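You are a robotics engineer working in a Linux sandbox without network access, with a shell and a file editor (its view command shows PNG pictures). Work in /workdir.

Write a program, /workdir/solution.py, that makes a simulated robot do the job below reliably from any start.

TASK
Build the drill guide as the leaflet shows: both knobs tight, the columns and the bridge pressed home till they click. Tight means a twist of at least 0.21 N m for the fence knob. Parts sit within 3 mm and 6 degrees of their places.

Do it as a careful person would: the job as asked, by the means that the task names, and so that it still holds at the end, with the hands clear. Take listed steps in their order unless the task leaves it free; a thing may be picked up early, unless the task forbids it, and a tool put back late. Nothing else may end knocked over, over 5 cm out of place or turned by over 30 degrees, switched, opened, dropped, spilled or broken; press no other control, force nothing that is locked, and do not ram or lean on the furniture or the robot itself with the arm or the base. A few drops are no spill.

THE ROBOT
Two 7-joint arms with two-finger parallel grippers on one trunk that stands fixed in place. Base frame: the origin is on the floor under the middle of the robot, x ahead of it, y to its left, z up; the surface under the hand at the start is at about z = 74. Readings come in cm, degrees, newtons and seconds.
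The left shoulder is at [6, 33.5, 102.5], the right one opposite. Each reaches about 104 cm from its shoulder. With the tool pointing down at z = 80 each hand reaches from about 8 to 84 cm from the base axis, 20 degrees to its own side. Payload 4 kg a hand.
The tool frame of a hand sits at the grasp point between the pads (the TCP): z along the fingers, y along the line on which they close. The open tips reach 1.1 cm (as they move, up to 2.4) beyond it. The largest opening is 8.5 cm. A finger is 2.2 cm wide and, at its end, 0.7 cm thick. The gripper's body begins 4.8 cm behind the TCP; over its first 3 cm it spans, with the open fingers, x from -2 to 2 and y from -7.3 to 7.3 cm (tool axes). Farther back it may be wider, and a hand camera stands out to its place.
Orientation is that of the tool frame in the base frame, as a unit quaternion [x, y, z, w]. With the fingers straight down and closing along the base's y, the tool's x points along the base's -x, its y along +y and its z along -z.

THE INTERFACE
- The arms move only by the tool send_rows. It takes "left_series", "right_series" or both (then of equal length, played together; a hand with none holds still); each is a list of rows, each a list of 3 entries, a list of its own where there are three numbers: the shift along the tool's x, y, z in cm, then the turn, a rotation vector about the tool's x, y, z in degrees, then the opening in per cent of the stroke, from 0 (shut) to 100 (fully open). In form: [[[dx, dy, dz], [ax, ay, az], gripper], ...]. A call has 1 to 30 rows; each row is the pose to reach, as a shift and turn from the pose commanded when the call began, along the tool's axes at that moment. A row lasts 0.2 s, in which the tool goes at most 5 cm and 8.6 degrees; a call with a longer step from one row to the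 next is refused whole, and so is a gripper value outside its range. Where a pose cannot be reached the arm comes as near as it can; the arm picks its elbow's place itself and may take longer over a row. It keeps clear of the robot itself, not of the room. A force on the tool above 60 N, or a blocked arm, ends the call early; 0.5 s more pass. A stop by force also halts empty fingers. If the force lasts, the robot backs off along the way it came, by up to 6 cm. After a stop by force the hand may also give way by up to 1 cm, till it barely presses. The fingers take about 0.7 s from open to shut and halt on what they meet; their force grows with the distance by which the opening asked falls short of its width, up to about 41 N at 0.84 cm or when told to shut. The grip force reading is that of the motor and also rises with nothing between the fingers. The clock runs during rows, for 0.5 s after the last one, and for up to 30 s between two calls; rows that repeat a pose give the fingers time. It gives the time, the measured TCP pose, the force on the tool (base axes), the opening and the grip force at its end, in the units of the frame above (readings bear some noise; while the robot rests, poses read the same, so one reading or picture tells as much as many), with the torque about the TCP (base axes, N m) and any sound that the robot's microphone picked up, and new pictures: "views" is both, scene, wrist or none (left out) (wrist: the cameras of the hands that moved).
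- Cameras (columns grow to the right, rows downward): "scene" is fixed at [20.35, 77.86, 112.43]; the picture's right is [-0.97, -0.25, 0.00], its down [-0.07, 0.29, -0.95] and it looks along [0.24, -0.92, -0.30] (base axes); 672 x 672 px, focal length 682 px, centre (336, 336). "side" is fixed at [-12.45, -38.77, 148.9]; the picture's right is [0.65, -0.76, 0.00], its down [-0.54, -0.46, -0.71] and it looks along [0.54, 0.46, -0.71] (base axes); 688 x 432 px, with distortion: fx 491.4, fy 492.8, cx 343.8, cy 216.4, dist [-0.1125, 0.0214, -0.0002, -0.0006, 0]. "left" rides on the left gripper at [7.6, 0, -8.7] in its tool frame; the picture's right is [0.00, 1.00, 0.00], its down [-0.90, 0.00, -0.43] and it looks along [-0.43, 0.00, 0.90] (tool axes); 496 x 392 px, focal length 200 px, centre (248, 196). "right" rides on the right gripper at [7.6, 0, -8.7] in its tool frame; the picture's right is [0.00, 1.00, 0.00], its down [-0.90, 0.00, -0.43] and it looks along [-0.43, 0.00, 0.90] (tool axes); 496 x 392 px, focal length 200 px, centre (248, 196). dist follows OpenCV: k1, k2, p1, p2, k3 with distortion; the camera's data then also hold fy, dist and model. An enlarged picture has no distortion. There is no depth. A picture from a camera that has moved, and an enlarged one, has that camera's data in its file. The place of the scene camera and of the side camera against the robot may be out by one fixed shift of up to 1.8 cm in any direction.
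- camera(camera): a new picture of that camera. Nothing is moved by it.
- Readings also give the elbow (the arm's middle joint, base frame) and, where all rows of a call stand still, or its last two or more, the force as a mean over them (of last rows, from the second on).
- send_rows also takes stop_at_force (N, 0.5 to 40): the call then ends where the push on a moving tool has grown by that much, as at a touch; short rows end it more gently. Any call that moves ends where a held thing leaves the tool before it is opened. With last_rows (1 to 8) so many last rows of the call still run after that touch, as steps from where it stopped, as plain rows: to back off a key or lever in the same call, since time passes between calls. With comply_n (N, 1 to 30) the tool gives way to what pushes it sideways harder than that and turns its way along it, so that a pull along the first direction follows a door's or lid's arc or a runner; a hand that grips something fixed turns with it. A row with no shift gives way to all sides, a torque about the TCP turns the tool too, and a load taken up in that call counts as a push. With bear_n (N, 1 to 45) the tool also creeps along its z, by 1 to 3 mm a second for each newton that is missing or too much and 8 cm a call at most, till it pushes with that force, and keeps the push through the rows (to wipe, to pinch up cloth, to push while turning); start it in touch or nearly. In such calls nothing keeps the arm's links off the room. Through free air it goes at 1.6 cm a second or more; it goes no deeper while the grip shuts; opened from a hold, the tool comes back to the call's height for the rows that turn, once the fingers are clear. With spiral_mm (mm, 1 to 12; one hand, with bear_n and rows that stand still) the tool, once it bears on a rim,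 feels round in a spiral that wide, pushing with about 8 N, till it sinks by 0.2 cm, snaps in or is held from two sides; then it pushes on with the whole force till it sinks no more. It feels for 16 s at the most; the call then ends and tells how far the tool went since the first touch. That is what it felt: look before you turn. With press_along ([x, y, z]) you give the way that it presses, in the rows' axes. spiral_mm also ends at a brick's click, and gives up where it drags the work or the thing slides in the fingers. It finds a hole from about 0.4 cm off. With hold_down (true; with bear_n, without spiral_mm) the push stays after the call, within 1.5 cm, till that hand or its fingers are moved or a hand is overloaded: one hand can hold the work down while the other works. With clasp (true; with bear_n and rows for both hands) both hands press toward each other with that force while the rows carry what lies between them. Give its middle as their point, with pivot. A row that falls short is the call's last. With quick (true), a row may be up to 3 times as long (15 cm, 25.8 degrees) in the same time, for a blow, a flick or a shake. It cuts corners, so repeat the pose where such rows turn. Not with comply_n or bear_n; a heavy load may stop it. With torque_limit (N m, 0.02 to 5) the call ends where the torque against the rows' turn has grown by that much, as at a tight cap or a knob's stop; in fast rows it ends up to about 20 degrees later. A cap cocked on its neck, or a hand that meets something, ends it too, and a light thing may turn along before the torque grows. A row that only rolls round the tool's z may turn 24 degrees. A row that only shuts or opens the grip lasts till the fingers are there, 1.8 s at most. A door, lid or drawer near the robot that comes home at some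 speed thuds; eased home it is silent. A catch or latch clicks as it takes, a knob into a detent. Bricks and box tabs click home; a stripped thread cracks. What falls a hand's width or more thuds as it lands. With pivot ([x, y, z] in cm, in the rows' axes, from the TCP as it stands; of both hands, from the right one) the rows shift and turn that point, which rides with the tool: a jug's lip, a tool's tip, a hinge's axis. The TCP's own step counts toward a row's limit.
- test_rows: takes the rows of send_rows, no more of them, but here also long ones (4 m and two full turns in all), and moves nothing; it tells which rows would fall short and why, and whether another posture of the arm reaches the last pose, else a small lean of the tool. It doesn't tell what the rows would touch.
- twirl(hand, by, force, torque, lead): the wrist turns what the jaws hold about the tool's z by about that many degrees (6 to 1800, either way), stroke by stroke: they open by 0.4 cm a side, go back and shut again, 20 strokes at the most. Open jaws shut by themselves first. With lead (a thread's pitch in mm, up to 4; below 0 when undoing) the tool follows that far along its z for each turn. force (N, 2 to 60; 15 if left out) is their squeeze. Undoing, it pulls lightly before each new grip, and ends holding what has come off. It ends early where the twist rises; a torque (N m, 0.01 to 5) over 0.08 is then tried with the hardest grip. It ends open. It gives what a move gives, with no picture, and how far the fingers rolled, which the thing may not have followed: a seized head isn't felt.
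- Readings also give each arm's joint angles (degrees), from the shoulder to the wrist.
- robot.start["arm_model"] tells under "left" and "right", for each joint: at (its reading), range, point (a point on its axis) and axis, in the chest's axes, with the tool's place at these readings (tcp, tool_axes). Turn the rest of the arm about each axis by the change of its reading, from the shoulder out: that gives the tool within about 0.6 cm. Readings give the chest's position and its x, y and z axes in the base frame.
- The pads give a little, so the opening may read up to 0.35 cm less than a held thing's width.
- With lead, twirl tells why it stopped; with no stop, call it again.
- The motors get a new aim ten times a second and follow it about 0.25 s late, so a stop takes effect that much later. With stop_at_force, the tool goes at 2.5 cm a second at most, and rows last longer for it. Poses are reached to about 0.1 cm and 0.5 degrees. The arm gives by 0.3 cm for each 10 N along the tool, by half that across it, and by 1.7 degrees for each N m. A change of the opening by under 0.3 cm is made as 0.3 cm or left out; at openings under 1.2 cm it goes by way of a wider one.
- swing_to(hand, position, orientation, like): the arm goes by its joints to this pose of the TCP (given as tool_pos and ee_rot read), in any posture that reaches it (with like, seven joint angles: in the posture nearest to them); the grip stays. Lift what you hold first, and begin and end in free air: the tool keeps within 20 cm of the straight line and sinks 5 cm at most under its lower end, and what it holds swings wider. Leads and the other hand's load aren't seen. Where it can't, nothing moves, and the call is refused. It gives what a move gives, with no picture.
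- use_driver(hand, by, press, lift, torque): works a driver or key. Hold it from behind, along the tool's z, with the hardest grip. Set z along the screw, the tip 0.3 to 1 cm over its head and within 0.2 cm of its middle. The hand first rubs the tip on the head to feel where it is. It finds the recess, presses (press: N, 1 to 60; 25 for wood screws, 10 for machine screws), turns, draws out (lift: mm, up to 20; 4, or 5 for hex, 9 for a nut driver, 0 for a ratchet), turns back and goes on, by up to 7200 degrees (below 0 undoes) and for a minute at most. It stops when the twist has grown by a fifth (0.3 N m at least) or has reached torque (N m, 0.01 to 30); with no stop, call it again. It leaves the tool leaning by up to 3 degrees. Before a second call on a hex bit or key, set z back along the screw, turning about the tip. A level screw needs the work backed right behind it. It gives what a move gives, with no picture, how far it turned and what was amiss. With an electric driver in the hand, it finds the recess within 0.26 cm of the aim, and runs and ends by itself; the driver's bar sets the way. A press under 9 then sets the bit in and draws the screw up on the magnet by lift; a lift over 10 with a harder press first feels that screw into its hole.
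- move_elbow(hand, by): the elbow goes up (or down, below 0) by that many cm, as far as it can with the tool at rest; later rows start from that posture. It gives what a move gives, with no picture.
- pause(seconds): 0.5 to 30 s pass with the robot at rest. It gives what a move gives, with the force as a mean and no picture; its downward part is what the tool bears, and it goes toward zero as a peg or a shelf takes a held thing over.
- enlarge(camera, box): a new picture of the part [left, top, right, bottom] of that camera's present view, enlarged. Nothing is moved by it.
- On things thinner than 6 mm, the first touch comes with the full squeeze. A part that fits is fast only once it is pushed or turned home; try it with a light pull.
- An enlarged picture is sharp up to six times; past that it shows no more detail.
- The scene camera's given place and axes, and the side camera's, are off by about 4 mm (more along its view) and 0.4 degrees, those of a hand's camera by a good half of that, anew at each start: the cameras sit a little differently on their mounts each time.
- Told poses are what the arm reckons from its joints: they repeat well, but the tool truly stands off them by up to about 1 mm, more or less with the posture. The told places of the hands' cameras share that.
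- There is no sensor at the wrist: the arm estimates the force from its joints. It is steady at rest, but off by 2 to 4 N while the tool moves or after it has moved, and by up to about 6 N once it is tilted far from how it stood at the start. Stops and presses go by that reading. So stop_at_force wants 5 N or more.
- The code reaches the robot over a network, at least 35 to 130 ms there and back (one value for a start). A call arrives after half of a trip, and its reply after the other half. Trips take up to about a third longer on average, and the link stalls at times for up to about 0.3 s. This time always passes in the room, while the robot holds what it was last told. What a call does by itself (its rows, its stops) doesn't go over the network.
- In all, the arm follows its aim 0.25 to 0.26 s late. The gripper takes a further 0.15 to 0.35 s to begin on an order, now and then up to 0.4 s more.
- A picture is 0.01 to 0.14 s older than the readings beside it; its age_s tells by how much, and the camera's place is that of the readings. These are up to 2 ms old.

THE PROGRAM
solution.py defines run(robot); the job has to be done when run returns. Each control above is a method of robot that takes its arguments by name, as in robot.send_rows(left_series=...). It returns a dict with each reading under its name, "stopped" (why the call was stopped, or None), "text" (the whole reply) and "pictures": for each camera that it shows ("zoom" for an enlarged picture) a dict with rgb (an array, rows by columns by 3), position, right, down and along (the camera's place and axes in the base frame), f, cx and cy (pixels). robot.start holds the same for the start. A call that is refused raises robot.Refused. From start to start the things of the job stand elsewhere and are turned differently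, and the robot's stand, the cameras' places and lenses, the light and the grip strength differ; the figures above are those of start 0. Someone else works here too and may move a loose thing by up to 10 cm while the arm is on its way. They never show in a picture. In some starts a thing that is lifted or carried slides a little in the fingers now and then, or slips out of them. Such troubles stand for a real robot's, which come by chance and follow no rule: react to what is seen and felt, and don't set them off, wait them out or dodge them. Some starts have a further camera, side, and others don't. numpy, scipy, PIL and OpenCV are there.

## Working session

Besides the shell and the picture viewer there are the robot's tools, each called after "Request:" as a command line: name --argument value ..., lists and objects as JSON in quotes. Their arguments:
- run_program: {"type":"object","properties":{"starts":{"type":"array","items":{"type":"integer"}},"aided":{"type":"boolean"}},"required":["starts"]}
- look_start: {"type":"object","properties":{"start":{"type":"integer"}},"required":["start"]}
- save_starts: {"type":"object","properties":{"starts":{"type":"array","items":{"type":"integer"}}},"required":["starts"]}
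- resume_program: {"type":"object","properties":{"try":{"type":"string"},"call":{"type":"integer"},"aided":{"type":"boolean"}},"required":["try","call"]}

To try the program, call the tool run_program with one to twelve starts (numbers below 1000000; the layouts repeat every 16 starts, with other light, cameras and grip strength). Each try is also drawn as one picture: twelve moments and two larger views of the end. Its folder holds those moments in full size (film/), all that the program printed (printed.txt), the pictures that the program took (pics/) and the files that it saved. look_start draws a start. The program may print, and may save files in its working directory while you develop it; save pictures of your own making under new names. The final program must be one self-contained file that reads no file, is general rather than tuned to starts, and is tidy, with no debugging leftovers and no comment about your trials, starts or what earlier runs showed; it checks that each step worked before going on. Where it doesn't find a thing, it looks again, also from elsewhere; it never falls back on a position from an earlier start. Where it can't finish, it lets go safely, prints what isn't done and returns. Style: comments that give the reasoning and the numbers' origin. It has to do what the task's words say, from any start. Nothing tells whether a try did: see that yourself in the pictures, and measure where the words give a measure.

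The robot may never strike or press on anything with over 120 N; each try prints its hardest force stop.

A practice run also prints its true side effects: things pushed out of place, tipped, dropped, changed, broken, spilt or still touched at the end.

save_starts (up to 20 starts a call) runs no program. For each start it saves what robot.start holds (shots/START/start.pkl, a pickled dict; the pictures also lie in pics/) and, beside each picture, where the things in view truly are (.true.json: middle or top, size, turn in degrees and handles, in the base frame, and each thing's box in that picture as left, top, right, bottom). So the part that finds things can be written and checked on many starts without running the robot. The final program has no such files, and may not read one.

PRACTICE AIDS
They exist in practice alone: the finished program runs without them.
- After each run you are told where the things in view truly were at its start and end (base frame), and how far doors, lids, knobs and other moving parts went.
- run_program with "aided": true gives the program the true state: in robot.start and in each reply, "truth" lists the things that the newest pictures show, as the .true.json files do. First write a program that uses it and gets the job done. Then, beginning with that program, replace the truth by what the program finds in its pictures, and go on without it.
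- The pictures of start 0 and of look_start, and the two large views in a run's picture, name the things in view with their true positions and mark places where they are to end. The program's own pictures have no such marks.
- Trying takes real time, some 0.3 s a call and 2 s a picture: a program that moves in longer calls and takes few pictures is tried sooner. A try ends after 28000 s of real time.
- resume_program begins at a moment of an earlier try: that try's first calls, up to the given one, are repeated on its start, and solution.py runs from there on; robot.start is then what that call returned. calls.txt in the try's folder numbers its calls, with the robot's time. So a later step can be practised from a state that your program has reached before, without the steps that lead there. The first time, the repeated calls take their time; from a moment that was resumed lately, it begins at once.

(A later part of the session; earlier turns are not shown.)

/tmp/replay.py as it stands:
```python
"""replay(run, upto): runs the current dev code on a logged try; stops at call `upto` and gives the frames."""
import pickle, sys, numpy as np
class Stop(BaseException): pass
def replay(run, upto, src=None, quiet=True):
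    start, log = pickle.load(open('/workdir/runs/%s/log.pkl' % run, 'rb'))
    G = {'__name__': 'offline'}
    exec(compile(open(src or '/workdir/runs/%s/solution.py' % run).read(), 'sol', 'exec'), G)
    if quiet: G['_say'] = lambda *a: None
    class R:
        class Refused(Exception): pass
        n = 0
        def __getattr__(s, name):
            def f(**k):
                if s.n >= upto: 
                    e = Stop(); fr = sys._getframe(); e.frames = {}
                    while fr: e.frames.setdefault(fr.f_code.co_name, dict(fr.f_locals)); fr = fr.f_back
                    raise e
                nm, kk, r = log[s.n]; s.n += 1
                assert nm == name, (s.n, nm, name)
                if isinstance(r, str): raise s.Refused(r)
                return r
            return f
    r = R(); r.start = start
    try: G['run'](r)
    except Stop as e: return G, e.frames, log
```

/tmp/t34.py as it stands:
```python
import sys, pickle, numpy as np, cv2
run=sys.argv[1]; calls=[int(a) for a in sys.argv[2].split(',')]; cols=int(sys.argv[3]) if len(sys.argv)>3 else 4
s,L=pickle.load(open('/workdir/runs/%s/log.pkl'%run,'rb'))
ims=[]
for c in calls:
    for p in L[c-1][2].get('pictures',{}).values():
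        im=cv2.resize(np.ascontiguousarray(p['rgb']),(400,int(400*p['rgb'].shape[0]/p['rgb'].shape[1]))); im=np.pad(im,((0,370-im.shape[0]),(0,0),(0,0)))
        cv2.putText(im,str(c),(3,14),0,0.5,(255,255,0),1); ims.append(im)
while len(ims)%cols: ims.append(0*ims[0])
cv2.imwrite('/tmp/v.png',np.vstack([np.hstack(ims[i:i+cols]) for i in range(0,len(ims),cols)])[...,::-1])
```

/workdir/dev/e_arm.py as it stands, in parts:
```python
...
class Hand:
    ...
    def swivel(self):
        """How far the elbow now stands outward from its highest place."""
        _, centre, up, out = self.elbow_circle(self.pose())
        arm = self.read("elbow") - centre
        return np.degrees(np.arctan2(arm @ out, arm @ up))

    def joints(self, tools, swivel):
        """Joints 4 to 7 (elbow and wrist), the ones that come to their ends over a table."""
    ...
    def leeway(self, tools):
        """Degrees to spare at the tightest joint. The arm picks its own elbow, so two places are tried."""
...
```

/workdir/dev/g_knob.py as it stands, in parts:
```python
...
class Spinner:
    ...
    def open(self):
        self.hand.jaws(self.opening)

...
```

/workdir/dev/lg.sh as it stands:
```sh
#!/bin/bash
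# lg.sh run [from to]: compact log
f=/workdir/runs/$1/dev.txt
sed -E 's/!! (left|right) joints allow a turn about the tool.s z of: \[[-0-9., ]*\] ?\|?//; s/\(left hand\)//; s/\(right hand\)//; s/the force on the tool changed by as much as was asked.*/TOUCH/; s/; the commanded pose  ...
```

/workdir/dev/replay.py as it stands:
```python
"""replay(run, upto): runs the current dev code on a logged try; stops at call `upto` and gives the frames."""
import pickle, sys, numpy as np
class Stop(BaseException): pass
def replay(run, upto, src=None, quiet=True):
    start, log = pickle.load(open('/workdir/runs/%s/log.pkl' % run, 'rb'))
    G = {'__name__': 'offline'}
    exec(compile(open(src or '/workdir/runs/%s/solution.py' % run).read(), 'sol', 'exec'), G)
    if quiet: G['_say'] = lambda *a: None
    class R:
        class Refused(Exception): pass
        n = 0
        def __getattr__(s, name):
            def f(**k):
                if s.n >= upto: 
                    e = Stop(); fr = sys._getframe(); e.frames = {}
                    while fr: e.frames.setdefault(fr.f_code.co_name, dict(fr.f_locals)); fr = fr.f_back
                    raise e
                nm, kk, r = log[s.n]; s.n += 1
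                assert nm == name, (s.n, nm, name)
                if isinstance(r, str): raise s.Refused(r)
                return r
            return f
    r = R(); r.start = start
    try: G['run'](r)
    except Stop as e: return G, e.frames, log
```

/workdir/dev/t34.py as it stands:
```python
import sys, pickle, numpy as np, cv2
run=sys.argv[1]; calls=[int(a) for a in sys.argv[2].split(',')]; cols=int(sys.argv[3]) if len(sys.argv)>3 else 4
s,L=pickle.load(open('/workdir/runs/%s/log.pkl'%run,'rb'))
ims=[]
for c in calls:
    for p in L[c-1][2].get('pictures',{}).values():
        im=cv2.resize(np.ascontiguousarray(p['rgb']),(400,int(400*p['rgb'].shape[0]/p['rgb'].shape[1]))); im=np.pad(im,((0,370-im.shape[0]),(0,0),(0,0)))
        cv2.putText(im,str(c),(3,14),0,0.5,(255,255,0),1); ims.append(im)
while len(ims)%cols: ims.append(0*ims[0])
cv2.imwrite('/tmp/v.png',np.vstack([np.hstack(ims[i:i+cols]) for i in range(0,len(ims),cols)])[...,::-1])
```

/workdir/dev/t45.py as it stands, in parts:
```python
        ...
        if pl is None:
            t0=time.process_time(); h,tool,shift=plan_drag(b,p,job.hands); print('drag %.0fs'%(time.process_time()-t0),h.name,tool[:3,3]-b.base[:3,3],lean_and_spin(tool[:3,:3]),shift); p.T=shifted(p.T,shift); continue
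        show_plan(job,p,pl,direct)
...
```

View /tmp/v.png

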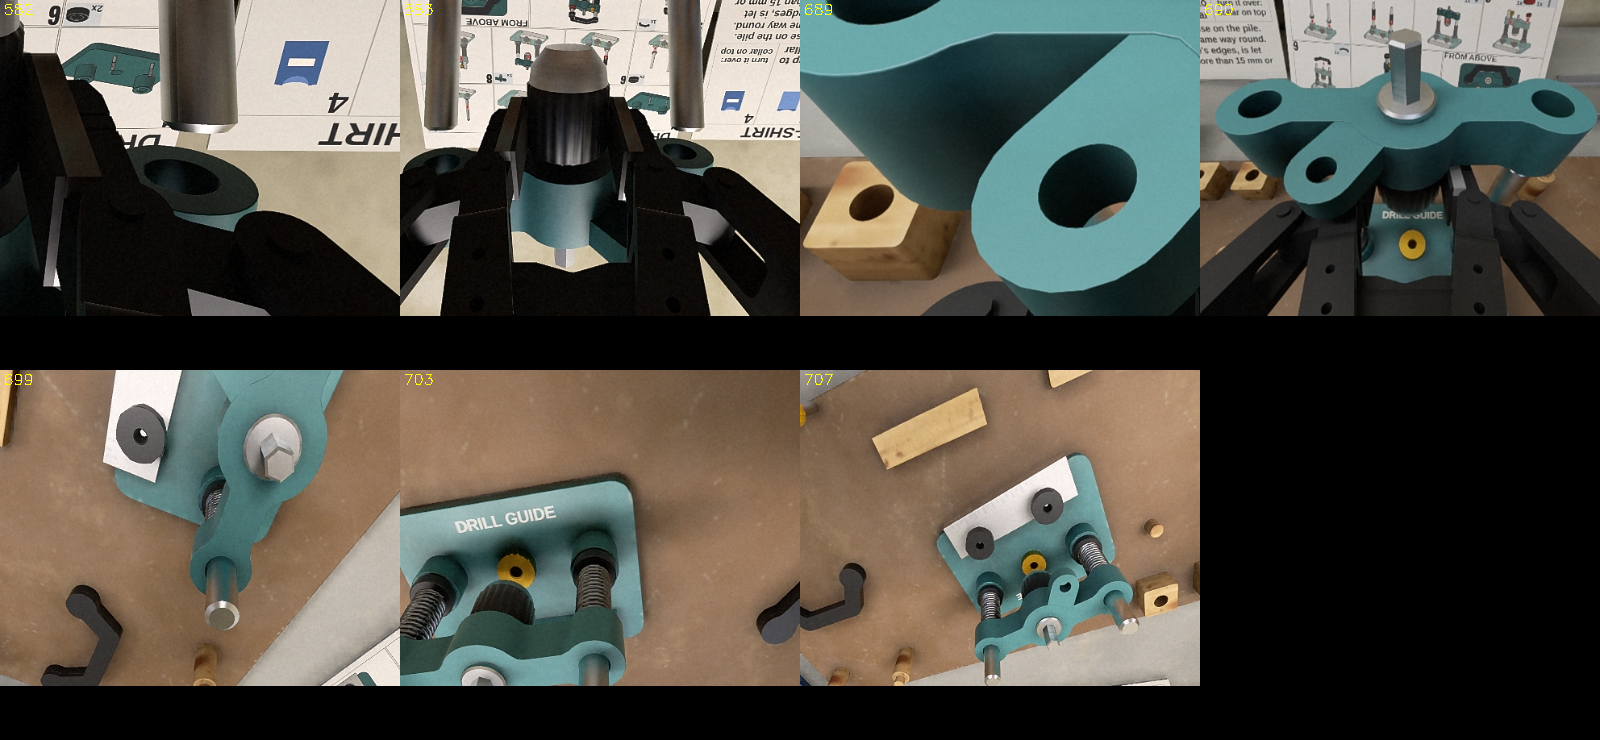

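```bash
cd /workdir/dev; sed -n '/^def sample/,$p' c_fit.py | head -230
```

```text
def sample(image, pixels):
    """The image at pixels (..., n, 2), interpolated."""
    flat = pixels.reshape(-1, pixels.shape[-2], 2).astype(np.float32)
    parts = [cv2.remap(image, flat[i:i + 30000], None, cv2.INTER_LINEAR, borderMode=cv2.BORDER_REPLICATE)
             for i in range(0, len(flat), 30000)]
    return np.concatenate(parts).reshape(pixels.shape[:-1] + image.shape[2:])


class Edges:
    """The edges of a shape at pose T that a view should show, and the contrast found across each."""

    def __init__(self, shape, T, view, others=None, seat=np.eye(4)):
        points, ways, bored = shape.edges(apply(inv(T @ seat), view.eye))
        points, ways = apply(seat, points), ways @ seat[:3, :3].T
        world = apply(T, points)
        keep = view.inside(view.project(world)) if others is None else view.shows(world, others)
        self.view, self.points, self.ways, self.bored = view, points[keep], ways[keep], bored[keep]

    def scan(self, T, reach):
        """Looks `reach` cm to either side of each edge."""
        view, world = self.view, apply(T, self.points)
        self.pixels = view.project(world)
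        along = unit(view.project(world + 0.02 * self.ways @ T[:3, :3].T) - self.pixels)
        self.normals = np.stack([-along[:, 1], along[:, 0]], -1)
        self.span = max(reach * view.scale(world.mean(0)), 2.0)
        self.step = max(0.6, self.span / 14)
        count = int(self.span / self.step)
        offsets = np.arange(-count - 2, count + 3) * self.step
        line = self.pixels[:, None] + offsets[:, None] * self.normals[:, None]
        # Averaging along the edge quiets the grain and edges that cross it.
        tones = sum(sample(view.tone, line + k * along[:, None]) for k in (-2.0, 0.0, 2.0)) / 3
        slope = norm(tones[:, 2:] - tones[:, :-2]) / min(2 * self.step, 2.4)
        a, b, c = slope[:, :-2], slope[:, 1:-1], slope[:, 2:]
        self.peaks = offsets[2:-2] + self.step * np.clip(0.5 * (a - c) / np.minimum(a - 2 * b + c, -1e-6), -0.5, 0.5)
        self.strength = np.where((b >= a) & (b > c) & (b > 0.07), b / (b + 0.35), 0)

    def match(self, T, reach):
        """Takes for each edge the strongest contrast near it."""
        self.scan(T, reach)
        rows, best = np.arange(len(self.points)), (self.strength * np.exp(-(self.peaks / self.span) ** 2)).argmax(1)
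        self.found = self.pixels + self.peaks[rows, best, None] * self.normals
        self.weight = self.strength[rows, best]

    def pulls(self, T):
        """The edges' points, their cm per pixel, and the way in which each moves across itself in the picture."""
        world, frame = apply(T, self.points), self.view.frame
        q = (world - frame[:3, 3]) @ frame[:3, :3]
        pull = np.column_stack([self.normals, -(self.normals * q[:, :2]).sum(1) / q[:, 2]]) @ frame[:3, :3].T
        return world, q[:, 2] / self.view.f, pull

    def misses(self, T, pivot, reach):
        """How far (cm) each match is off, its weight, and its rate under a shift and a turn about the pivot."""
        world, grain, pull = self.pulls(T)
        miss = ((self.found - self.view.project(world)) * self.normals).sum(1) * grain
        close = np.maximum(0.035, 0.8 * grain)
        self.borne = self.weight * np.exp(-0.5 * (miss / close) ** 2)
        # Neighbouring points err together, so each counts as good to 1 mm only.
        weight = self.weight / (1 + (miss / np.maximum(0.4 * reach, close)) ** 2) ** 2 / 0.1 ** 2
        return miss, weight, rates(world, pull, pivot)

    def votes(self, T, pivot, steps, reach, tolerance):
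        """For each of many small steps of the pose, the contrast on which the edges then lie."""
        self.scan(T, reach)
        world, grain, pull = self.pulls(T)
        count = self.peaks.shape[1]
        apart = (np.arange(count) - np.arange(count)[:, None]) * self.step * grain.mean()
        spread = (self.strength[:, None] * np.exp(-0.5 * (apart / max(tolerance, grain.mean())) ** 2)).max(-1)
        at = np.rint(rates(world, pull, pivot) @ steps.T / (grain[:, None] * self.step)).astype(int) + count // 2
        return np.take_along_axis(np.pad(spread, ((0, 0), (1, 1))), np.clip(at + 1, 0, count + 1), 1).sum(0)


def rates(points, pulls, pivot):
    return np.hstack([pulls, np.radians(np.cross(points - pivot, pulls))])


def nudged(T, step, pivot):
    """T turned about the pivot by step[3:] and moved by step[:3]; or the same for a stack of steps."""
    R = rot(step[..., 3:])
    return pose(pivot + step[..., :3] + R @ (T[:3, 3] - pivot), R @ T[:3, :3])


class Guide:
    """The base with the parts that sit on it, to be fitted as one shape."""

    def __init__(self, built):
        self.members, self.skin = [(BASE, np.eye(4))] + built, BASE.shape.skin


def edges_in(shape, T, views, others=None):
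    if isinstance(shape, Guide):
        bodies = [(kind.shape, T @ seat) for kind, seat in shape.members]
        edges = [Edges(kind.shape, T, view, list(others or ()) + bodies[:k] + bodies[k + 1:], seat) for view in views
                 for k, (kind, seat) in enumerate(shape.members) if kind is not SPRING]  # a coil has no clean edge
    else:
        edges = [Edges(shape, T, view, others) for view in views]
    return [e for e in edges if len(e.points) > 5]


def support(edges):
    """The share of the edges that the pictures bear out. Bores tell which way a part lies, so they count more."""
    borne, bored = (np.concatenate([getattr(e, name) for e in edges]) for name in ("borne", "bored"))
    return float(np.average(borne, weights=np.where(bored, max(1, min(5, 0.4 / max(bored.mean(), 0.01))), 1)))


SCATTER = np.vstack([np.zeros(6), np.random.default_rng(0).uniform(-1, 1, (600, 6))])


def settle(shape, T, views, slack, others=None, axes=np.eye(3)):
    """The pose within the slack whose edges find most contrast, and how much. It keeps a fit off wrong edges."""
    points = shape.skin()[0]
    edges = edges_in(shape, T, views, others)
    if not edges:
        return T, 0.0
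    for share in (1.0, 0.45):
        steps = (SCATTER * np.array(slack) * share) @ np.kron(np.eye(2), axes.T)
        pivot = apply(T, points.mean(0))
        reach = share * (max(slack[:3]) + np.radians(max(slack[3:])) * norm(np.ptp(points, axis=0)) / 2) + 0.1
        votes = sum(e.votes(T, pivot, steps, reach, reach / 7) for e in edges) / sum(len(e.points) for e in edges)
        best = (votes * (1 - 0.03 * norm(SCATTER))).argmax()
        T = nudged(T, steps[best], pivot)
    return T, votes[best]


def fit_pose(shape, T, views, slack, others=(), axes=np.eye(3), reaches=(0.25, 0.15, 0.1, 0.07), prior=None):
    """Moves T till the shape's edges lie on those in the views.

    slack: how far T (or the prior) may be out, in cm along and degrees about the three `axes`.
    Gives the pose and its support.
    """
    centre = shape.skin()[0].mean(0)
    prior = T if prior is None else prior
    basis = np.kron(np.eye(2), axes)
    stiffness = basis @ np.diag(1 / np.maximum(slack, 1e-3) ** 2) @ basis.T
    for round_, reach in enumerate(reaches):
        if round_ % 2 == 0:
            edges = edges_in(shape, T, views, others)
        if not edges:
            return prior, 0.0
        for e in edges:
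            e.match(T, reach)
        for _ in range(3):
            pivot, H = apply(T, centre), stiffness.copy()
            g = stiffness @ np.append(apply(prior, centre) - pivot, rotvec(prior[:3, :3] @ T[:3, :3].T))
            for e in edges:
                miss, weight, J = e.misses(T, pivot, reach)
                H += J.T @ (J * weight[:, None])
                g += J.T @ (weight * miss)
            T = nudged(T, np.linalg.solve(H, g), pivot)
    return T, support(edges)


def calibrate(views, T, height_slack):
    """Finds the base's pose together with the cameras' true seats, from views of it from several sides."""
    height = T[2, 3]
    lenses = list(dict.fromkeys(view.lens for view in views))
    # The base lies level; a hand camera sits some 3 mm and 0.3 degrees off its told place.
    stiffness = 1 / np.array([9, 9, height_slack, 0.01, 0.01, 9] + [0.3] * 6 * len(lenses)) ** 2
    for reach in (0.7, 0.5, 0.35, 0.25, 0.15, 0.1, 0.07):
        edges = edges_in(BASE.shape, T, views, ())
        for e in edges:
            e.match(T, reach)
        for _ in range(3):
            off = [(T[2, 3] - height) * UP, rotvec(T[:3, :3]) * [1, 1, 0]]
            off += [v for lens in lenses for v in (lens.mount[:3, 3], rotvec(lens.mount[:3, :3]))]
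            H, g = np.diag(stiffness), -stiffness * np.concatenate(off)
            for e in edges:
                miss, weight, on_base = e.misses(T, T[:3, 3], reach)
                J, first = np.zeros((len(miss), len(g))), 6 + 6 * lenses.index(e.view.lens)
                world, _, pull = e.pulls(T)
                J[:, :6] = on_base
                J[:, first:first + 6] = -rates(world, pull, e.view.eye) @ np.kron(np.eye(2), e.view.frame[:3, :3])
                H += J.T @ (J * weight[:, None])
                g += J.T @ (weight * miss)
            step = np.linalg.solve(H, g).reshape(-1, 6)
            T = nudged(T, step[0], T[:3, 3])
            for lens, change in zip(lenses, step[1:]):
                lens.mount = lens.mount @ pose(change[:3], rot(change[3:]))
    return T, support(edges)
```

```bash
cd /workdir/dev; ./lg.sh 028_start75 372 545 | cut -c1-200 | grep -v " \. [lr] " | grep -v "fit \|play_of" | head -60
```

```text
 372 701.4 TROUBLE travel the spring has left the fingers
 372 701.4 >> recover
 372 701.4 >> find_guide
 380 717.4 inspect spring [12.22 0.64 0.92] tilt 89 yaw 59 score 0.41 ERR [ 0.19 -0.33 -0.04] tilt 89/90 from [7.56 5.38 2.97] 1.00 
 386 729.3 inspect spring [11.71 1.51 1.03] tilt 90 yaw 34 score 0.30 ERR [-0.31 0.55 0.06] tilt 90/90 from [12.22 0.64 0.92] 0.41 
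 392 741.0 >> overview
 405 758.4 >> overview
 422 785.7 inspect spring [ 21.02 -29.68 0.24] tilt 102 yaw -104 score 0.08 ERR [ 19.3 -24.15 -7.53] tilt 102/0 from [ 20.91 -29.93 -0.23] 0.14 
 422 785.7 >> overview
 435 800.4 >> overview
 452 829.1 inspect spring [23.66 2.82 1.71] tilt 0 yaw -3 score 0.20 ERR [11.64 1.86 0.75] tilt 0/90 from [22.08 1.87 0.01] 0.15 
 459 843.1 inspect spring [23.54 3.38 1.65] tilt 5 yaw -6 score 0.19 ERR [11.51 2.42 0.68] tilt 5/90 from [23.66 2.82 1.71] 0.20 
 459 843.1 >> overview
 472 861.9 >> overview
 490 893.8 inspect spring [-5.25 3.63 2.65] tilt 3 yaw -8 score 0.05 ERR [-6.98 9.17 -5.12] tilt 3/0 from [-4.52 3.57 2.92] 0.14 
 490 893.8 >> overview
 503 910.1 >> overview
 516 925.6 plan_for right True cost 5.3 gap 0.80 drop 0.0 lean 17 75 held [1.45 0. 2.39] goal [1.54 5.52 4.75] 0 
 518 935.9 scored take 1 0.25 shift [0. 0.01 0. ] turn 0.1 ERR [-0.31 0.56 0.06] tilt 90/90
 533 964.7 scored sits 1 0.64 shift [ 0.07 -0.02 -0.3 ] turn 1.0 ERR [ 0.01 0.06 -0.32] tilt 1/0
 539 975.7 scored sits 3 0.53 shift [ 0.06 -0.01 0.11] turn 0.5 ERR [-0.03 0.05 0.1 ] tilt 1/0
 539 975.7 sits spring True 
 539 975.7 >> do carriage
 543 984.1 inspect carriage [ 11.48 -14.99 6.83] tilt 0 yaw 179 score 0.67 ERR [-0.05 0.08 -0.06] tilt 0/0 from [ 11.48 -15. 6.78] 0.62 
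 543 984.1 plan_for right True cost 0.6 gap 0.80 drop 0.0 lean 0 0 held [-0.11 -0.11 1.28] goal [1.59 0.03 5.55] 0 
 545 990.9 scored take 1 0.59 shift [-0. 0.03 0.01] turn 0.2 ERR [-0.05 0.11 -0.05] tilt 0/0
```

```bash
cd /workdir/dev; for r in 67 70; do echo == $r; ./lg.sh 028_start$r | cut -c1-190 | grep -v " \. [lr] " | grep -v "fit \|play_of\|mount\|>> overview" | awk '/>> do fence/{f=1} /sits knob|>> do knob/{exit} f' | head -50; done
```

```text
== 67
 42 65.1 >> do fence
 46 102.8 inspect fence [-14.82 -0.11 1.8 ] tilt 0 yaw -0 score 0.64 ERR [ 0.02 -0.02 -0.02] tilt 0/0 from [-14.86 -0.05 1.81] 0.68 
 46 102.8 plan_for left True cost 0.4 gap 0.80 drop 0.0 lean 0 0 held [ 0.08 -0.05 1.85] goal [-4.8 0.01 0.2 ] 0 
 48 107.0 scored take 1 0.59 shift [ 0.05 0.04 -0.03] turn 0.5 ERR [ 0.06 0.02 -0.05] tilt 0/0
 62 123.9 scored sits 1 0.75 shift [-0.06 0.02 -0.12] turn 2.0 ERR [ 0.06 0.1 -0.1 ] tilt 2/0
 62 123.9 sits fence True 
 62 123.9 >> do bush
 67 131.9 inspect bush [-11.48 25. 1.19] tilt 0 yaw -16 score 0.55 ERR [ 0.01 0.01 -0. ] tilt 0/0 from [-11.49 25. 1.24] 0.44 
 67 131.9 plan_for left True cost 0.5 gap 0.80 drop 0.3 lean 7 7 held [0.06 0. 2.19] goal [ 1.54 -0.01 0.1 ] 0 
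 69 135.9 scored take 1 0.00 shift [ 0.01 -0.01 -0. ] turn 0.0 ERR [ 4.73 4.51 -0. ] tilt 0/0
 69 135.9 TROUBLE take the bush is no longer where it was seen
 69 135.9 >> recover
 69 135.9 >> find_guide
 77 154.0 inspect bush [-16.09 21.64 1.02] tilt 165 yaw 177 score 0.09 ERR [0.09 1.12 0.05] tilt 165/0 from [-11.48 25. 1.19] 0.55 
 108 192.1 TROUBLE locate no bush is to be seen
 108 192.1 >> recover
 108 192.1 >> find_guide
 143 247.2 inspect bush [-16.25 20.48 1.2 ] tilt 0 yaw 165 score 0.61 ERR [-0.06 -0. 0.01] tilt 0/0 from [-16.23 20.49 1.23] 0.55 
 143 247.2 plan_for left True cost 0.7 gap 0.80 drop 0.3 lean 7 7 held [ 0.06 -0. 2.19] goal [1.45 0.02 0.1 ] 0 
 145 249.1 scored take 1 0.62 shift [-0.03 0.02 -0.03] turn 0.5 ERR [-0.09 0.02 -0.02] tilt 1/0
 149 254.5 DROP bush [-15.35 19.67 10.43]
 153 259.2 TROUBLE travel the bush has left the fingers
 153 259.2 >> recover
 153 259.2 >> find_guide
 161 275.5 inspect bush [-15.45 19.64 1.21] tilt 0 yaw 153 score 0.61 ERR [ 0.04 -0.04 0.02] tilt 0/0 from [-15.49 19.66 1.18] 1.00 
 161 275.5 plan_for left True cost 0.5 gap 0.80 drop 0.3 lean 7 7 held [ 0.06 -0. 2.19] goal [ 1.49 -0.01 0.11] 0 
 163 277.9 scored take 1 0.59 shift [-0.04 0.04 -0.02] turn 0.4 ERR [-0. -0. 0.] tilt 0/0
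 177 297.4 scored sits 1 0.74 shift [ 0.1 -0.02 -0.19] turn 1.1 ERR [ 0.11 0.04 -0.16] tilt 1/0
 177 297.4 sits bush True 
== 70
 40 60.1 >> do fence
 44 97.7 inspect fence [-13.25 -0.67 1.86] tilt 6 yaw 178 score 0.68 ERR [0.03 0.03 0.02] tilt 6/6 from [-13.23 -0.71 1.65] 0.64 
 44 97.7 plan_for left True cost 1.1 gap 0.80 drop 0.0 lean 6 0 held [-0.08 0.05 1.85] goal [-4.8 0.01 0.2 ] 0 
 46 101.6 scored take 1 0.16 shift [ 0.17 0.03 -0.03] turn 0.9 ERR [0.1 6.46 0.09] tilt 6/1
 46 101.6 TROUBLE take the fence is no longer where it was seen
 46 101.6 >> recover
 46 101.6 >> find_guide
 54 117.2 inspect fence [-13.22 -7.11 1.82] tilt 1 yaw 178 score 0.45 ERR [ 0.01 -0. 0.08] tilt 1/1 from [-13.25 -0.67 1.86] 0.68 
 60 129.3 inspect fence [-13.2 -7.09 1.73] tilt 1 yaw 178 score 0.47 ERR [ 0.04 0.02 -0.01] tilt 1/1 from [-13.22 -7.11 1.82] 0.45 
 60 129.3 plan_for right True cost 1.9 gap 0.80 drop 0.0 lean 7 7 held [ 0.07 -0.05 2.17] goal [-4.76 0.04 0.2 ] 0 
 63 139.5 scored take 1 0.18 shift [-0.03 -0.09 0.07] turn 0.2 ERR [ 0.01 -0.07 0.06] tilt 1/1
 63 139.5 TROUBLE take the fence is no longer where it was seen
 63 139.5 >> recover
 63 139.5 >> find_guide
 72 155.6 inspect fence [-13.26 -7.13 1.76] tilt 1 yaw 178 score 0.32 ERR [-0.02 -0.03 0.02] tilt 1/1 from [-13.2 -7.09 1.73] 0.47 
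 78 165.8 inspect fence [-13.27 -7.16 1.72] tilt 1 yaw 179 score 0.35 ERR [-0.04 -0.05 -0.01] tilt 1/1 from [-13.26 -7.13 1.76] 0.32 
 78 165.8 plan_for right True cost 3.4 gap 0.80 drop 0.0 lean 1 0 held [-0.08 0.05 2.18] goal [-4.81 -0.01 0.2 ] 0 
 80 168.2 scored take 1 0.62 shift [0.01 0.01 0.03] turn 0.9 ERR [-0.03 -0.02 0.02] tilt 2/1
 94 191.0 scored sits 1 0.58 shift [ 0.04 0. -0.02] turn 0.5 ERR [-0.03 -0.03 -0.02] tilt 0/0
 94 191.0 sits fence True 
 94 191.0 >> do bush
 99 204.8 inspect bush [-13.13 9.98 1.37] tilt 6 yaw 6 score 0.70 ERR [ 0.05 -0.03 0.05] tilt 6/6 from [-13.16 9.9 1.31] 0.56 
 99 204.8 plan_for left True cost 0.6 gap 0.80 drop 0.5 lean 6 0 held [-0.45 0. 1.89] goal [ 1.54 -0.02 0.1 ] 0 
 101 207.7 scored take 1 0.66 shift [-0.02 0. -0.04] turn 0.3 ERR [ 0.04 -0.03 0.02] tilt 5/6
 115 224.8 scored sits 1 0.77 shift [ 0.08 0.04 -0.15] turn 1.0 ERR [ 0.1 0.03 -0.15] tilt 1/0
 115 224.8 sits bush True 
```

```bash
cd /workdir/dev; ./lg.sh 028_start74 | cut -c1-250 | grep -n "out of reach\|REFUSED\|TROUBLE\|DROP\|plan_for" | cut -d: -f2- | grep -v "by': 25" | head -60
```

```text
 44 96.9 plan_for right True cost 0.7 gap 0.80 drop 0.0 lean 0 0 held [-0.08 0.05 1.85] goal [-4.8 -0.01 0.2 ] 0 
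 66 135.8 plan_for left True cost 1.4 gap 0.80 drop 0.5 lean 22 22 held [0.17 0. 2.16] goal [1.5 0.02 0.1 ] 0 
 86 162.9 plan_for left True cost 0.0 gap 0.80 drop 0.0 lean 0 0 held [0. 0. 1.66] goal [-4.24 -3.49 3.01] 0 
 92 172.9 DROP knob [-5.47 -4.7 9.92]
 96 178.4 TROUBLE travel the knob has left the fingers
 110 209.3 plan_for left True cost 4.7 gap 0.80 drop 0.0 lean 24 67 held [-0.2 0. 2.05] goal [-4.28 -3.42 3.01] 0 
 134 248.9 plan_for left True cost 0.1 gap 0.80 drop 0.0 lean 0 0 held [0. 0. 1.66] goal [-4.27 3.64 3.01] 0 
 140 259.8 DROP knob [-6.93 1.38 9.96]
 144 268.0 TROUBLE travel the knob has left the fingers
 158 297.0 plan_for left False cost 4.8 gap 0.80 drop 0.0 lean 37 52 held [ 0.32 -0. 2.12] goal [-11.83 -12.09 1.39] 90 (11s)
 160 310.3 TROUBLE take the knob is no longer where it was seen
 174 334.9 plan_for left False cost 5.4 gap 0.80 drop 0.0 lean 38 53 held [0.32 0. 2.12] goal [-11.83 -12.09 1.39] 90 (75s)
 190 394.1 plan_for left True cost 4.5 gap 0.80 drop 0.0 lean 31 60 held [-0.18 -0. 2.07] goal [-4.34 3.56 3.02] 0 
 197 404.6 . l 30 [-7.74 -0.49 12.29] F [1.9, -0.8, -0.4] Mz -0.07 w 2.81 38.2 [-30, 43, -62, 132, 176, -9, 174] !! left hand out of reach, approached as far as the arm can: row 27 (row 27: joint 5, 7 at its end (1 is at the shoulder); short by 0.3 c
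 197 410.6 TROUBLE travel the left hand stopped on its way (out of reach)
 199 412.9 . l 27 [-13.05 -9.52 10.53] F [2.5, 0.9, -0.7] Mz 0.0 w 2.77 38.0 [113, 36, 60, 124, 145, -21, 2] !! left hand out of reach, approached as far as the arm can: row 20 (row 20: the arm would meet the robot's body; short by 0.3 cm and 4.0 deg
 199 417.5 TROUBLE travel the left hand stopped on its way (out of reach)
 205 428.0 . l 22 [ 0.07 0.33 17.79] F [-0.9, -0.3, 0.1] Mz 0.02 w 2.77 37.2 [73, 76, 116, 97, 107, -117, -175] !! left hand out of reach, approached as far as the arm can: row 12 (row 12: joint 6, 7 at its end (1 is at the shoulder); short by 0.1 cm
 205 431.1 TROUBLE travel the left hand stopped on its way (out of reach)
 206 431.1 . l 3 [-0.02 0.46 18.98] F [-0.8, -0.6, -1.3] Mz -0.03 w 2.77 37.4 [73, 75, 117, 96, 108, -117, -175] !! left hand out of reach, approached as far as the arm can: row 1 (row 1: joint 6, 7 at its end (1 is at the shoulder); short by 2.1 cm 
 219 444.7 . l 14 [ 0.31 16.59 26.52] F [0.9, -0.6, -0.1] Mz 0.01 w 2.77 37.7 [54, 59, 116, 101, 122, -117, -175] !! left hand out of reach, approached as far as the arm can: row 9 (row 9: joint 6, 7 at its end (1 is at the shoulder); short by 0.4 cm
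 219 447.3 TROUBLE travel the left hand stopped on its way (out of reach)
 220 447.3 . l 3 [ 0.27 16.71 26.92] F [0.0, -0.9, -1.0] Mz -0.04 w 2.77 38.2 [55, 58, 117, 100, 122, -117, -175] !! left hand out of reach, approached as far as the arm can: row 1 (row 1: joint 6, 7 at its end (1 is at the shoulder); short by 3.0 cm
 221 448.0 . l 30 [-10.57 -4.65 11.42] F [0.9, 0.5, -1.1] Mz -0.05 w 2.77 37.9 [108, 86, 121, 131, 97, -93, -33] !! left hand out of reach, approached as far as the arm can: row 23 (row 23: the arm would meet the robot's body; short by 0.5 cm and 3.0
 221 453.2 TROUBLE travel the left hand stopped on its way (out of reach)
 227 463.1 REFUSED swing_to it found no way there; nothing moved
 227 463.1 TROUBLE travel the robot refused a move (it found no way there; nothing moved)
 238 471.5 . l 14 [ 0.18 16.67 26.53] F [1.6, -0.3, -0.6] Mz 0.02 w 2.77 38.0 [55, 59, 117, 101, 122, -117, -175] !! left hand out of reach, approached as far as the arm can: row 9 (row 9: joint 6, 7 at its end (1 is at the shoulder); short by 0.3 cm
 238 474.1 TROUBLE travel the left hand stopped on its way (out of reach)
 239 474.1 . l 3 [ 0.12 16.77 26.87] F [0.4, -1.2, -1.5] Mz -0.15 w 2.77 37.4 [55, 59, 118, 101, 122, -117, -175] !! left hand out of reach, approached as far as the arm can: row 1 (row 1: joint 6, 7 at its end (1 is at the shoulder); short by 3.0 cm
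 240 474.8 . l 30 [-10.74 -4.65 11.48] F [1.5, 1.7, 0.0] Mz 0.0 w 2.77 37.9 [108, 86, 121, 131, 97, -93, -33] !! left hand out of reach, approached as far as the arm can: row 23 (row 23: the arm would meet the robot's body; short by 0.5 cm and 3.0 de
 240 480.0 TROUBLE travel the left hand stopped on its way (out of reach)
 246 489.9 REFUSED swing_to it found no way there; nothing moved
 246 489.9 TROUBLE travel the robot refused a move (it found no way there; nothing moved)
 251 495.7 TROUBLE travel the knob has left the fingers
 252 495.7 . l 8 [-0.62 2.35 20.5 ] F [-1.2, 0.1, 0.9] Mz 0.08 w 0.0 30.1 [73, 73, 117, 94, 114, -117, -175] !! left hand out of reach, approached as far as the arm can: row 5 (row 5: joint 6, 7 at its end (1 is at the shoulder); short by 2.5 cm and 
 252 497.6 TROUBLE travel the left hand stopped on its way (out of reach)
 253 497.6 . l 3 [-0.69 2.5 22.6 ] F [-1.6, -0.8, -0.7] Mz 0.05 w 0.0 30.1 [73, 70, 118, 93, 115, -117, -175] !! left hand out of reach, approached as far as the arm can: row 1 (row 1: joint 6, 7 at its end (1 is at the shoulder); short by 1.2 cm and
 254 498.5 . l 14 [-0.66 2.65 22.64] F [-1.6, -1.1, -0.8] Mz 0.06 w 0.0 30.5 [73, 70, 118, 93, 115, -117, -175] !! left hand out of reach, approached as far as the arm can: row 1 (row 1: joint 6, 7 at its end (1 is at the shoulder); short by 0.6 cm a
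 254 499.3 TROUBLE travel the left hand stopped on its way (out of reach)
 255 499.3 . l 3 [-0.76 2.77 23.71] F [-1.9, -0.2, -1.2] Mz 0.16 w 0.0 30.7 [73, 69, 119, 93, 116, -117, -175] !! left hand out of reach, approached as far as the arm can: row 1 (row 1: joint 6, 7 at its end (1 is at the shoulder); short by 2.3 cm an
 271 547.9 plan_for left False cost 4.8 gap 0.80 drop 0.1 lean 40 50 held [0.31 0. 2.13] goal [-11.88 -11.76 1.39] 90 (90s)
 290 612.8 plan_for left True cost 4.5 gap 0.80 drop 0.0 lean 32 60 held [ 0.18 -0. 2.07] goal [-4.3 3.6 3.02] 0 
 330 663.6 plan_for left True cost 0.0 gap 0.80 drop 0.0 lean 0 0 held [0. 0. 7.6] goal [ 1.6 -5.39 1.23] 0 
 354 703.9 plan_for left True cost 0.0 gap 0.80 drop 0.0 lean 0 0 held [0. 0. 7.6] goal [1.46 5.62 1.24] 0 
 360 712.6 DROP column [ 1.87 6.69 22.8 ]
 364 720.9 TROUBLE travel the column has left the fingers
 380 749.7 plan_for left False cost 3.6 gap 0.30 drop 0.0 lean 4 4 held [-6.9 -0. 2.18] goal [-5.1 -9.94 0.68] 90 (30s)
 404 821.6 plan_for left True cost 5.9 gap 0.80 drop 0.0 lean 16 75 held [5.44 0. 3.93] goal [1.47 5.57 1.24] 0 
 438 889.1 plan_for left True cost 4.9 gap 0.80 drop 0.0 lean 22 75 held [ 5.89 -0. 3.6 ] goal [1.51 5.6 1.24] 0 
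 465 938.2 plan_for left True cost 2.9 gap 0.80 drop 7.3 lean 6 7 held [-0. 0. 1.97] goal [ 1.56 -5.48 3.84] 0 
 486 972.3 plan_for left True cost 2.0 gap 0.80 drop 7.2 lean 0 0 held [0. 0. 1.97] goal [1.47 5.62 3.84] 0 
 492 984.1 DROP spring seat [ 2.28 6.76 21.74]
 496 991.3 TROUBLE travel the spring seat has left the fingers
 514 1028.1 plan_for left False cost 4.4 gap 0.30 drop 0.0 lean 21 11 held [0.8 0. 1.97] goal [-12.99 -12.57 1.36] 90 (8s)
 531 1061.7 plan_for right True cost 4.9 gap 0.80 drop 0.8 lean 30 60 held [0. 0. 1.97] goal [1.52 5.61 3.85] 0 
 554 1110.7 plan_for left True cost 1.5 gap 0.80 drop 3.2 lean 0 0 held [0. 0. 2.48] goal [ 1.53 -5.41 4.84] 0 
 560 1119.3 DROP spring [ 1.63 17.42 14.98]
 564 1124.3 TROUBLE travel the spring has left the fingers
 589 1174.8 plan_for left True cost 1.8 gap 0.80 drop 3.3 lean 7 7 held [0.2 0. 2.47] goal [ 1.59 -5.37 4.85] 0 
```

```bash
cd /workdir/dev; export OMP_NUM_THREADS=1; ./lg.sh 028_start74 188 200 | cut -c1-330 | grep " \. [lr] "; ./lg.sh 028_start74 288 304 | cut -c1-200 | grep " \. [lr] "; grep -h "out of reach" ../runs/02[3-8]_*/dev.txt | grep -v "'by': 25" | wc -l;  grep -c "hand stopped on its way" ../runs/02[3-8]_*/printed.txt | grep -v ":0"
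```

```text
 189 389.1 . l 22 [-12.27 -13.46 10.8 ] F [-2.5, -0.1, -0.2] Mz 0.04 w 3.56 0.0 [64, 44, 10, 78, -6, 75, 7] 
 191 394.1 . l 18 [-16.01 -11.17 6.05] F [2.1, 0.5, -0.1] Mz 0.12 w 4.36 0.2 [97, 34, 22, 127, 64, 17, 37] 
 193 399.1 . l 2 [-15.8 -11.22 5.83] F [1.4, 0.1, -0.2] Mz 0.14 w 4.36 0.1 [97, 35, 22, 127, 65, 16, 36] 
 194 400.2 . l 8 {'saf': 6.0} [-14.28 -11.55 3.16] F [0.6, 0.5, -0.6] Mz 0.13 w 4.36 0.0 [97, 40, 25, 126, 77, 11, 24] 
 195 402.3 . l 1 [-14.29 -11.56 3.18] F [0.6, 0.3, -0.5] Mz 0.12 w 2.87 37.8 [97, 40, 25, 126, 77, 11, 24] 
 196 403.6 . l 2 [-15.28 -11.33 4.97] F [1.1, -0.5, -1.8] Mz 0.12 w 2.87 37.9 [95, 36, 20, 126, 71, 16, 31] 
 197 404.6 . l 30 [-7.74 -0.49 12.29] F [1.9, -0.8, -0.4] Mz -0.07 w 2.81 38.2 [-30, 43, -62, 132, 176, -9, 174] !! left hand out of reach, approached as far as the arm can: row 27 (row 27: joint 5, 7 at its end (1 is at the shoulder); short by 0.3 cm and 4.0 degrees) | left joints allow a turn about the tool's z of: [0.0, -360.
 198 410.6 . l 6 [-7.78 -0.48 22.33] F [-1.6, 0.7, -1.8] Mz 0.09 w 2.77 38.0 [55, 15, 16, 102, 175, -62, 151] 
 199 412.9 . l 27 [-13.05 -9.52 10.53] F [2.5, 0.9, -0.7] Mz 0.0 w 2.77 38.0 [113, 36, 60, 124, 145, -21, 2] !! left hand out of reach, approached as far as the arm can: row 20 (row 20: the arm would meet the robot's body; short by 0.3 cm and 4.0 degrees) | left joints allow a turn about the tool's z of: [200.0, 0.0]
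 200 417.5 . l 4 [-13.09 -9.43 20.6 ] F [-1.0, 1.3, -1.7] Mz -0.08 w 2.77 37.8 [96, 28, 59, 99, 153, -66, 5] 
 289 607.8 . l 22 [-12.71 -13.54 10.78] F [-2.3, 0.2, 0.0] Mz 0.06 w 3.7 0.1 [71, 44, 17, 80, -5, 73, 24] 
 291 612.8 . l 17 [-15.57 -13.59 5.85] F [0.6, 0.1, -0.2] Mz 0.2 w 4.36 0.0 [94, 44, 19, 102, 24, 46, -113] 
 293 618.9 . l 2 [-15.4 -13.54 5.63] F [0.6, -0.3, 0.1] Mz 0.26 w 4.36 0.1 [94, 44, 19, 102, 24, 46, -113] 
 294 619.9 . l 8 {'saf': 6.0} [-13.86 -12.87 3.08] F [-0.2, 1.4, 0.0] Mz 0.01 w 4.36 0.1 [93, 47, 19, 103, 25, 41, -113] 
 295 622.0 . l 1 [-13.96 -12.95 3.07] F [0.7, 1.0, -1.1] Mz 0.0 w 2.87 37.4 [93, 47, 19, 103, 25, 41, -113] 
 296 623.7 . l 2 [-14.92 -13.34 4.77] F [0.6, 1.1, -2.5] Mz -0.1 w 2.87 37.7 [94, 45, 19, 102, 24, 44, -113] 
 297 624.6 . l 19 [-2.86 4.47 7.51] F [-0.2, -0.8, 0.4] Mz 0.06 w 2.87 37.8 [1, 62, -11, 77, -25, 89, -29] 
 300 629.0 . l 2 [-3.09 4.29 6.61] F [-0.1, 0.1, 0.5] Mz 0.16 w 2.87 37.5 [1, 63, -11, 78, -25, 88, -28] 
 301 630.2 . l 7 {'saf': 6.0} [-3.07 4.29 6.32] F [0.4, -0.1, 1.4] Mz 0.2 w 2.87 37.3 [2, 63, -11, 78, -25, 88, -28] stopped in row 5 : TOUCH
 302 631.9 . l 5 {'saf': 6.0} [-3.06 4.29 6.32] F [-0.1, 0.0, 2.2] Mz 0.15 w 2.87 37.6 [2, 64, -11, 77, -25, 88, -28] stopped in row 4 : TOUCH
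 303 633.2 . l 2 [-3.08 4.3 7.46] F [0.4, -2.1, -0.8] Mz -0.28 w 2.87 37.7 [2, 62, -11, 78, -25, 89, -29] 
54
../runs/026_start50/printed.txt:1
../runs/027_start58/printed.txt:10
../runs/028_start74/printed.txt:10
```

```bash
cd /workdir/dev; cat x_unwind.py; grep -l test_rows ../runs/*/calls.txt | head; grep -h -A3 test_rows ../runs/00*/printed.txt | head -20; sed -n 196,199p ../runs/028_start74/calls.txt | cut -c1-200
```

```text
def _run(robot):
    job = Job(robot); h = job.hands[0]; job.bench.base = pose([52.5, 7, 75.2])
    job.bench.clutter[:] = 80
    _say(h.read('joint angles'), h.is_wound())
    job.travel(h, pose([45, 10, 100], aimed([0, 0, 0], 100)))
    _say(h.read('joint angles'), h.is_wound())
    job.park(h)
../runs/013_start25/calls.txt
196 404.6 s send_rows
197 410.6 s send_rows
198 412.9 s send_rows
199 417.5 s send_rows
```

```bash
cd /workdir/dev; export OMP_NUM_THREADS=1; cat > /tmp/p.py <<'E'
from replay import *
G,F,log=replay('028_start74',196)
print(F.keys())
f=F['fly_to']; h=f['hand']; poses=np.array(f['poses']); print(len(poses), f['rising'])
np.set_printoptions(precision=1,suppress=True,linewidth=200)
for sw in (5,30,60): print(sw, np.array(h.joints(poses[::3],sw)).T.round().astype(int).tolist())
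print(h.leeway(poses))
pickle.dump((h.aim,f['goal'],poses),open('cache/r74.pkl','wb'))
print([G['lean_and_spin'](p[:3,:3]) for p in (h.aim,f['goal'])], h.aim[:3,3], f['goal'][:3,3], h.swivel())
E
cp /tmp/p.py t46.py; time python t46.py
```

```text
knob: the knob has left the fingers
knob: the knob has left the fingers
knob: the knob is no longer where it was seen
dict_keys(['f', 'call', 'play', 'fly', '_dropfly', 'fly_to', 'travel', 'g', 'insert', 'bring', 'do', 'build', 'run', 'replay', '<module>'])
40 2
5 [[125, 75, 35, 31], [127, 72, 31, 52], [131, 82, 23, 71], [135, 95, 14, 87], [137, 128, 6, 84], [138, -132, 7, 14], [138, -101, 15, 14], [137, -89, 24, 33], [135, -81, 32, 54], [132, -74, 39, 77], [129, -69, 47, 99], [125, -64, 53, 123], [120, -61, 59, 146], [116, -60, 61, 165]]
30 [[125, 84, 59, 25], [127, 83, 55, 45], [131, 88, 47, 67], [135, 93, 39, 90], [137, 98, 30, 115], [138, 103, 21, 141], [138, 105, 11, 168], [137, 69, 1, -125], [135, -50, 8, 24], [132, -49, 17, 52], [129, -46, 25, 77], [125, -43, 33, 101], [120, -41, 40, 126], [116, -39, 43, 145]]
60 [[125, 91, 88, 24], [127, 89, 84, 42], [131, 91, 77, 67], [135, 94, 69, 93], [137, 95, 60, 120], [138, 96, 50, 149], [138, 94, 40, -180], [137, 89, 31, -145], [135, 78, 24, -103], [132, 57, 21, -54], [129, 34, 21, -3], [125, 17, 26, 41], [120, 8, 31, 78], [116, 6, 34, 101]]
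[  5.2   5.2   7.    8.9   8.1   5.3   2.5  -0.2  -3.   -5.8  -8.6 -11.3 -13.8 -15.4 -15.3 -13.4 -10.8  -8.   -9.3 -12.5 -15.7 -18.5 -17.6 -14.8 -11.7  -8.7  -5.7  -2.9  -0.    2.7   5.4   8.   10.6
  13.   14.9  12.9  11.    9.    7.1   6.4]
[(array([ -7.1, -30. ,   0. ]), np.float64(0.1667571702593171)), (array([-58.2,  15.6,   0. ]), np.float64(75.15863899294945))] [27.2 -4.3 80.1] [38.6 12.2 82.7] -11.351056845962301
real	2m45.947s
user	2m45.397s
sys	0m0.520s
```

```bash
cd /workdir/dev; python t34.py 028_start70 46,52,54,63,70,72,78,80
```

```text
(no output)
```

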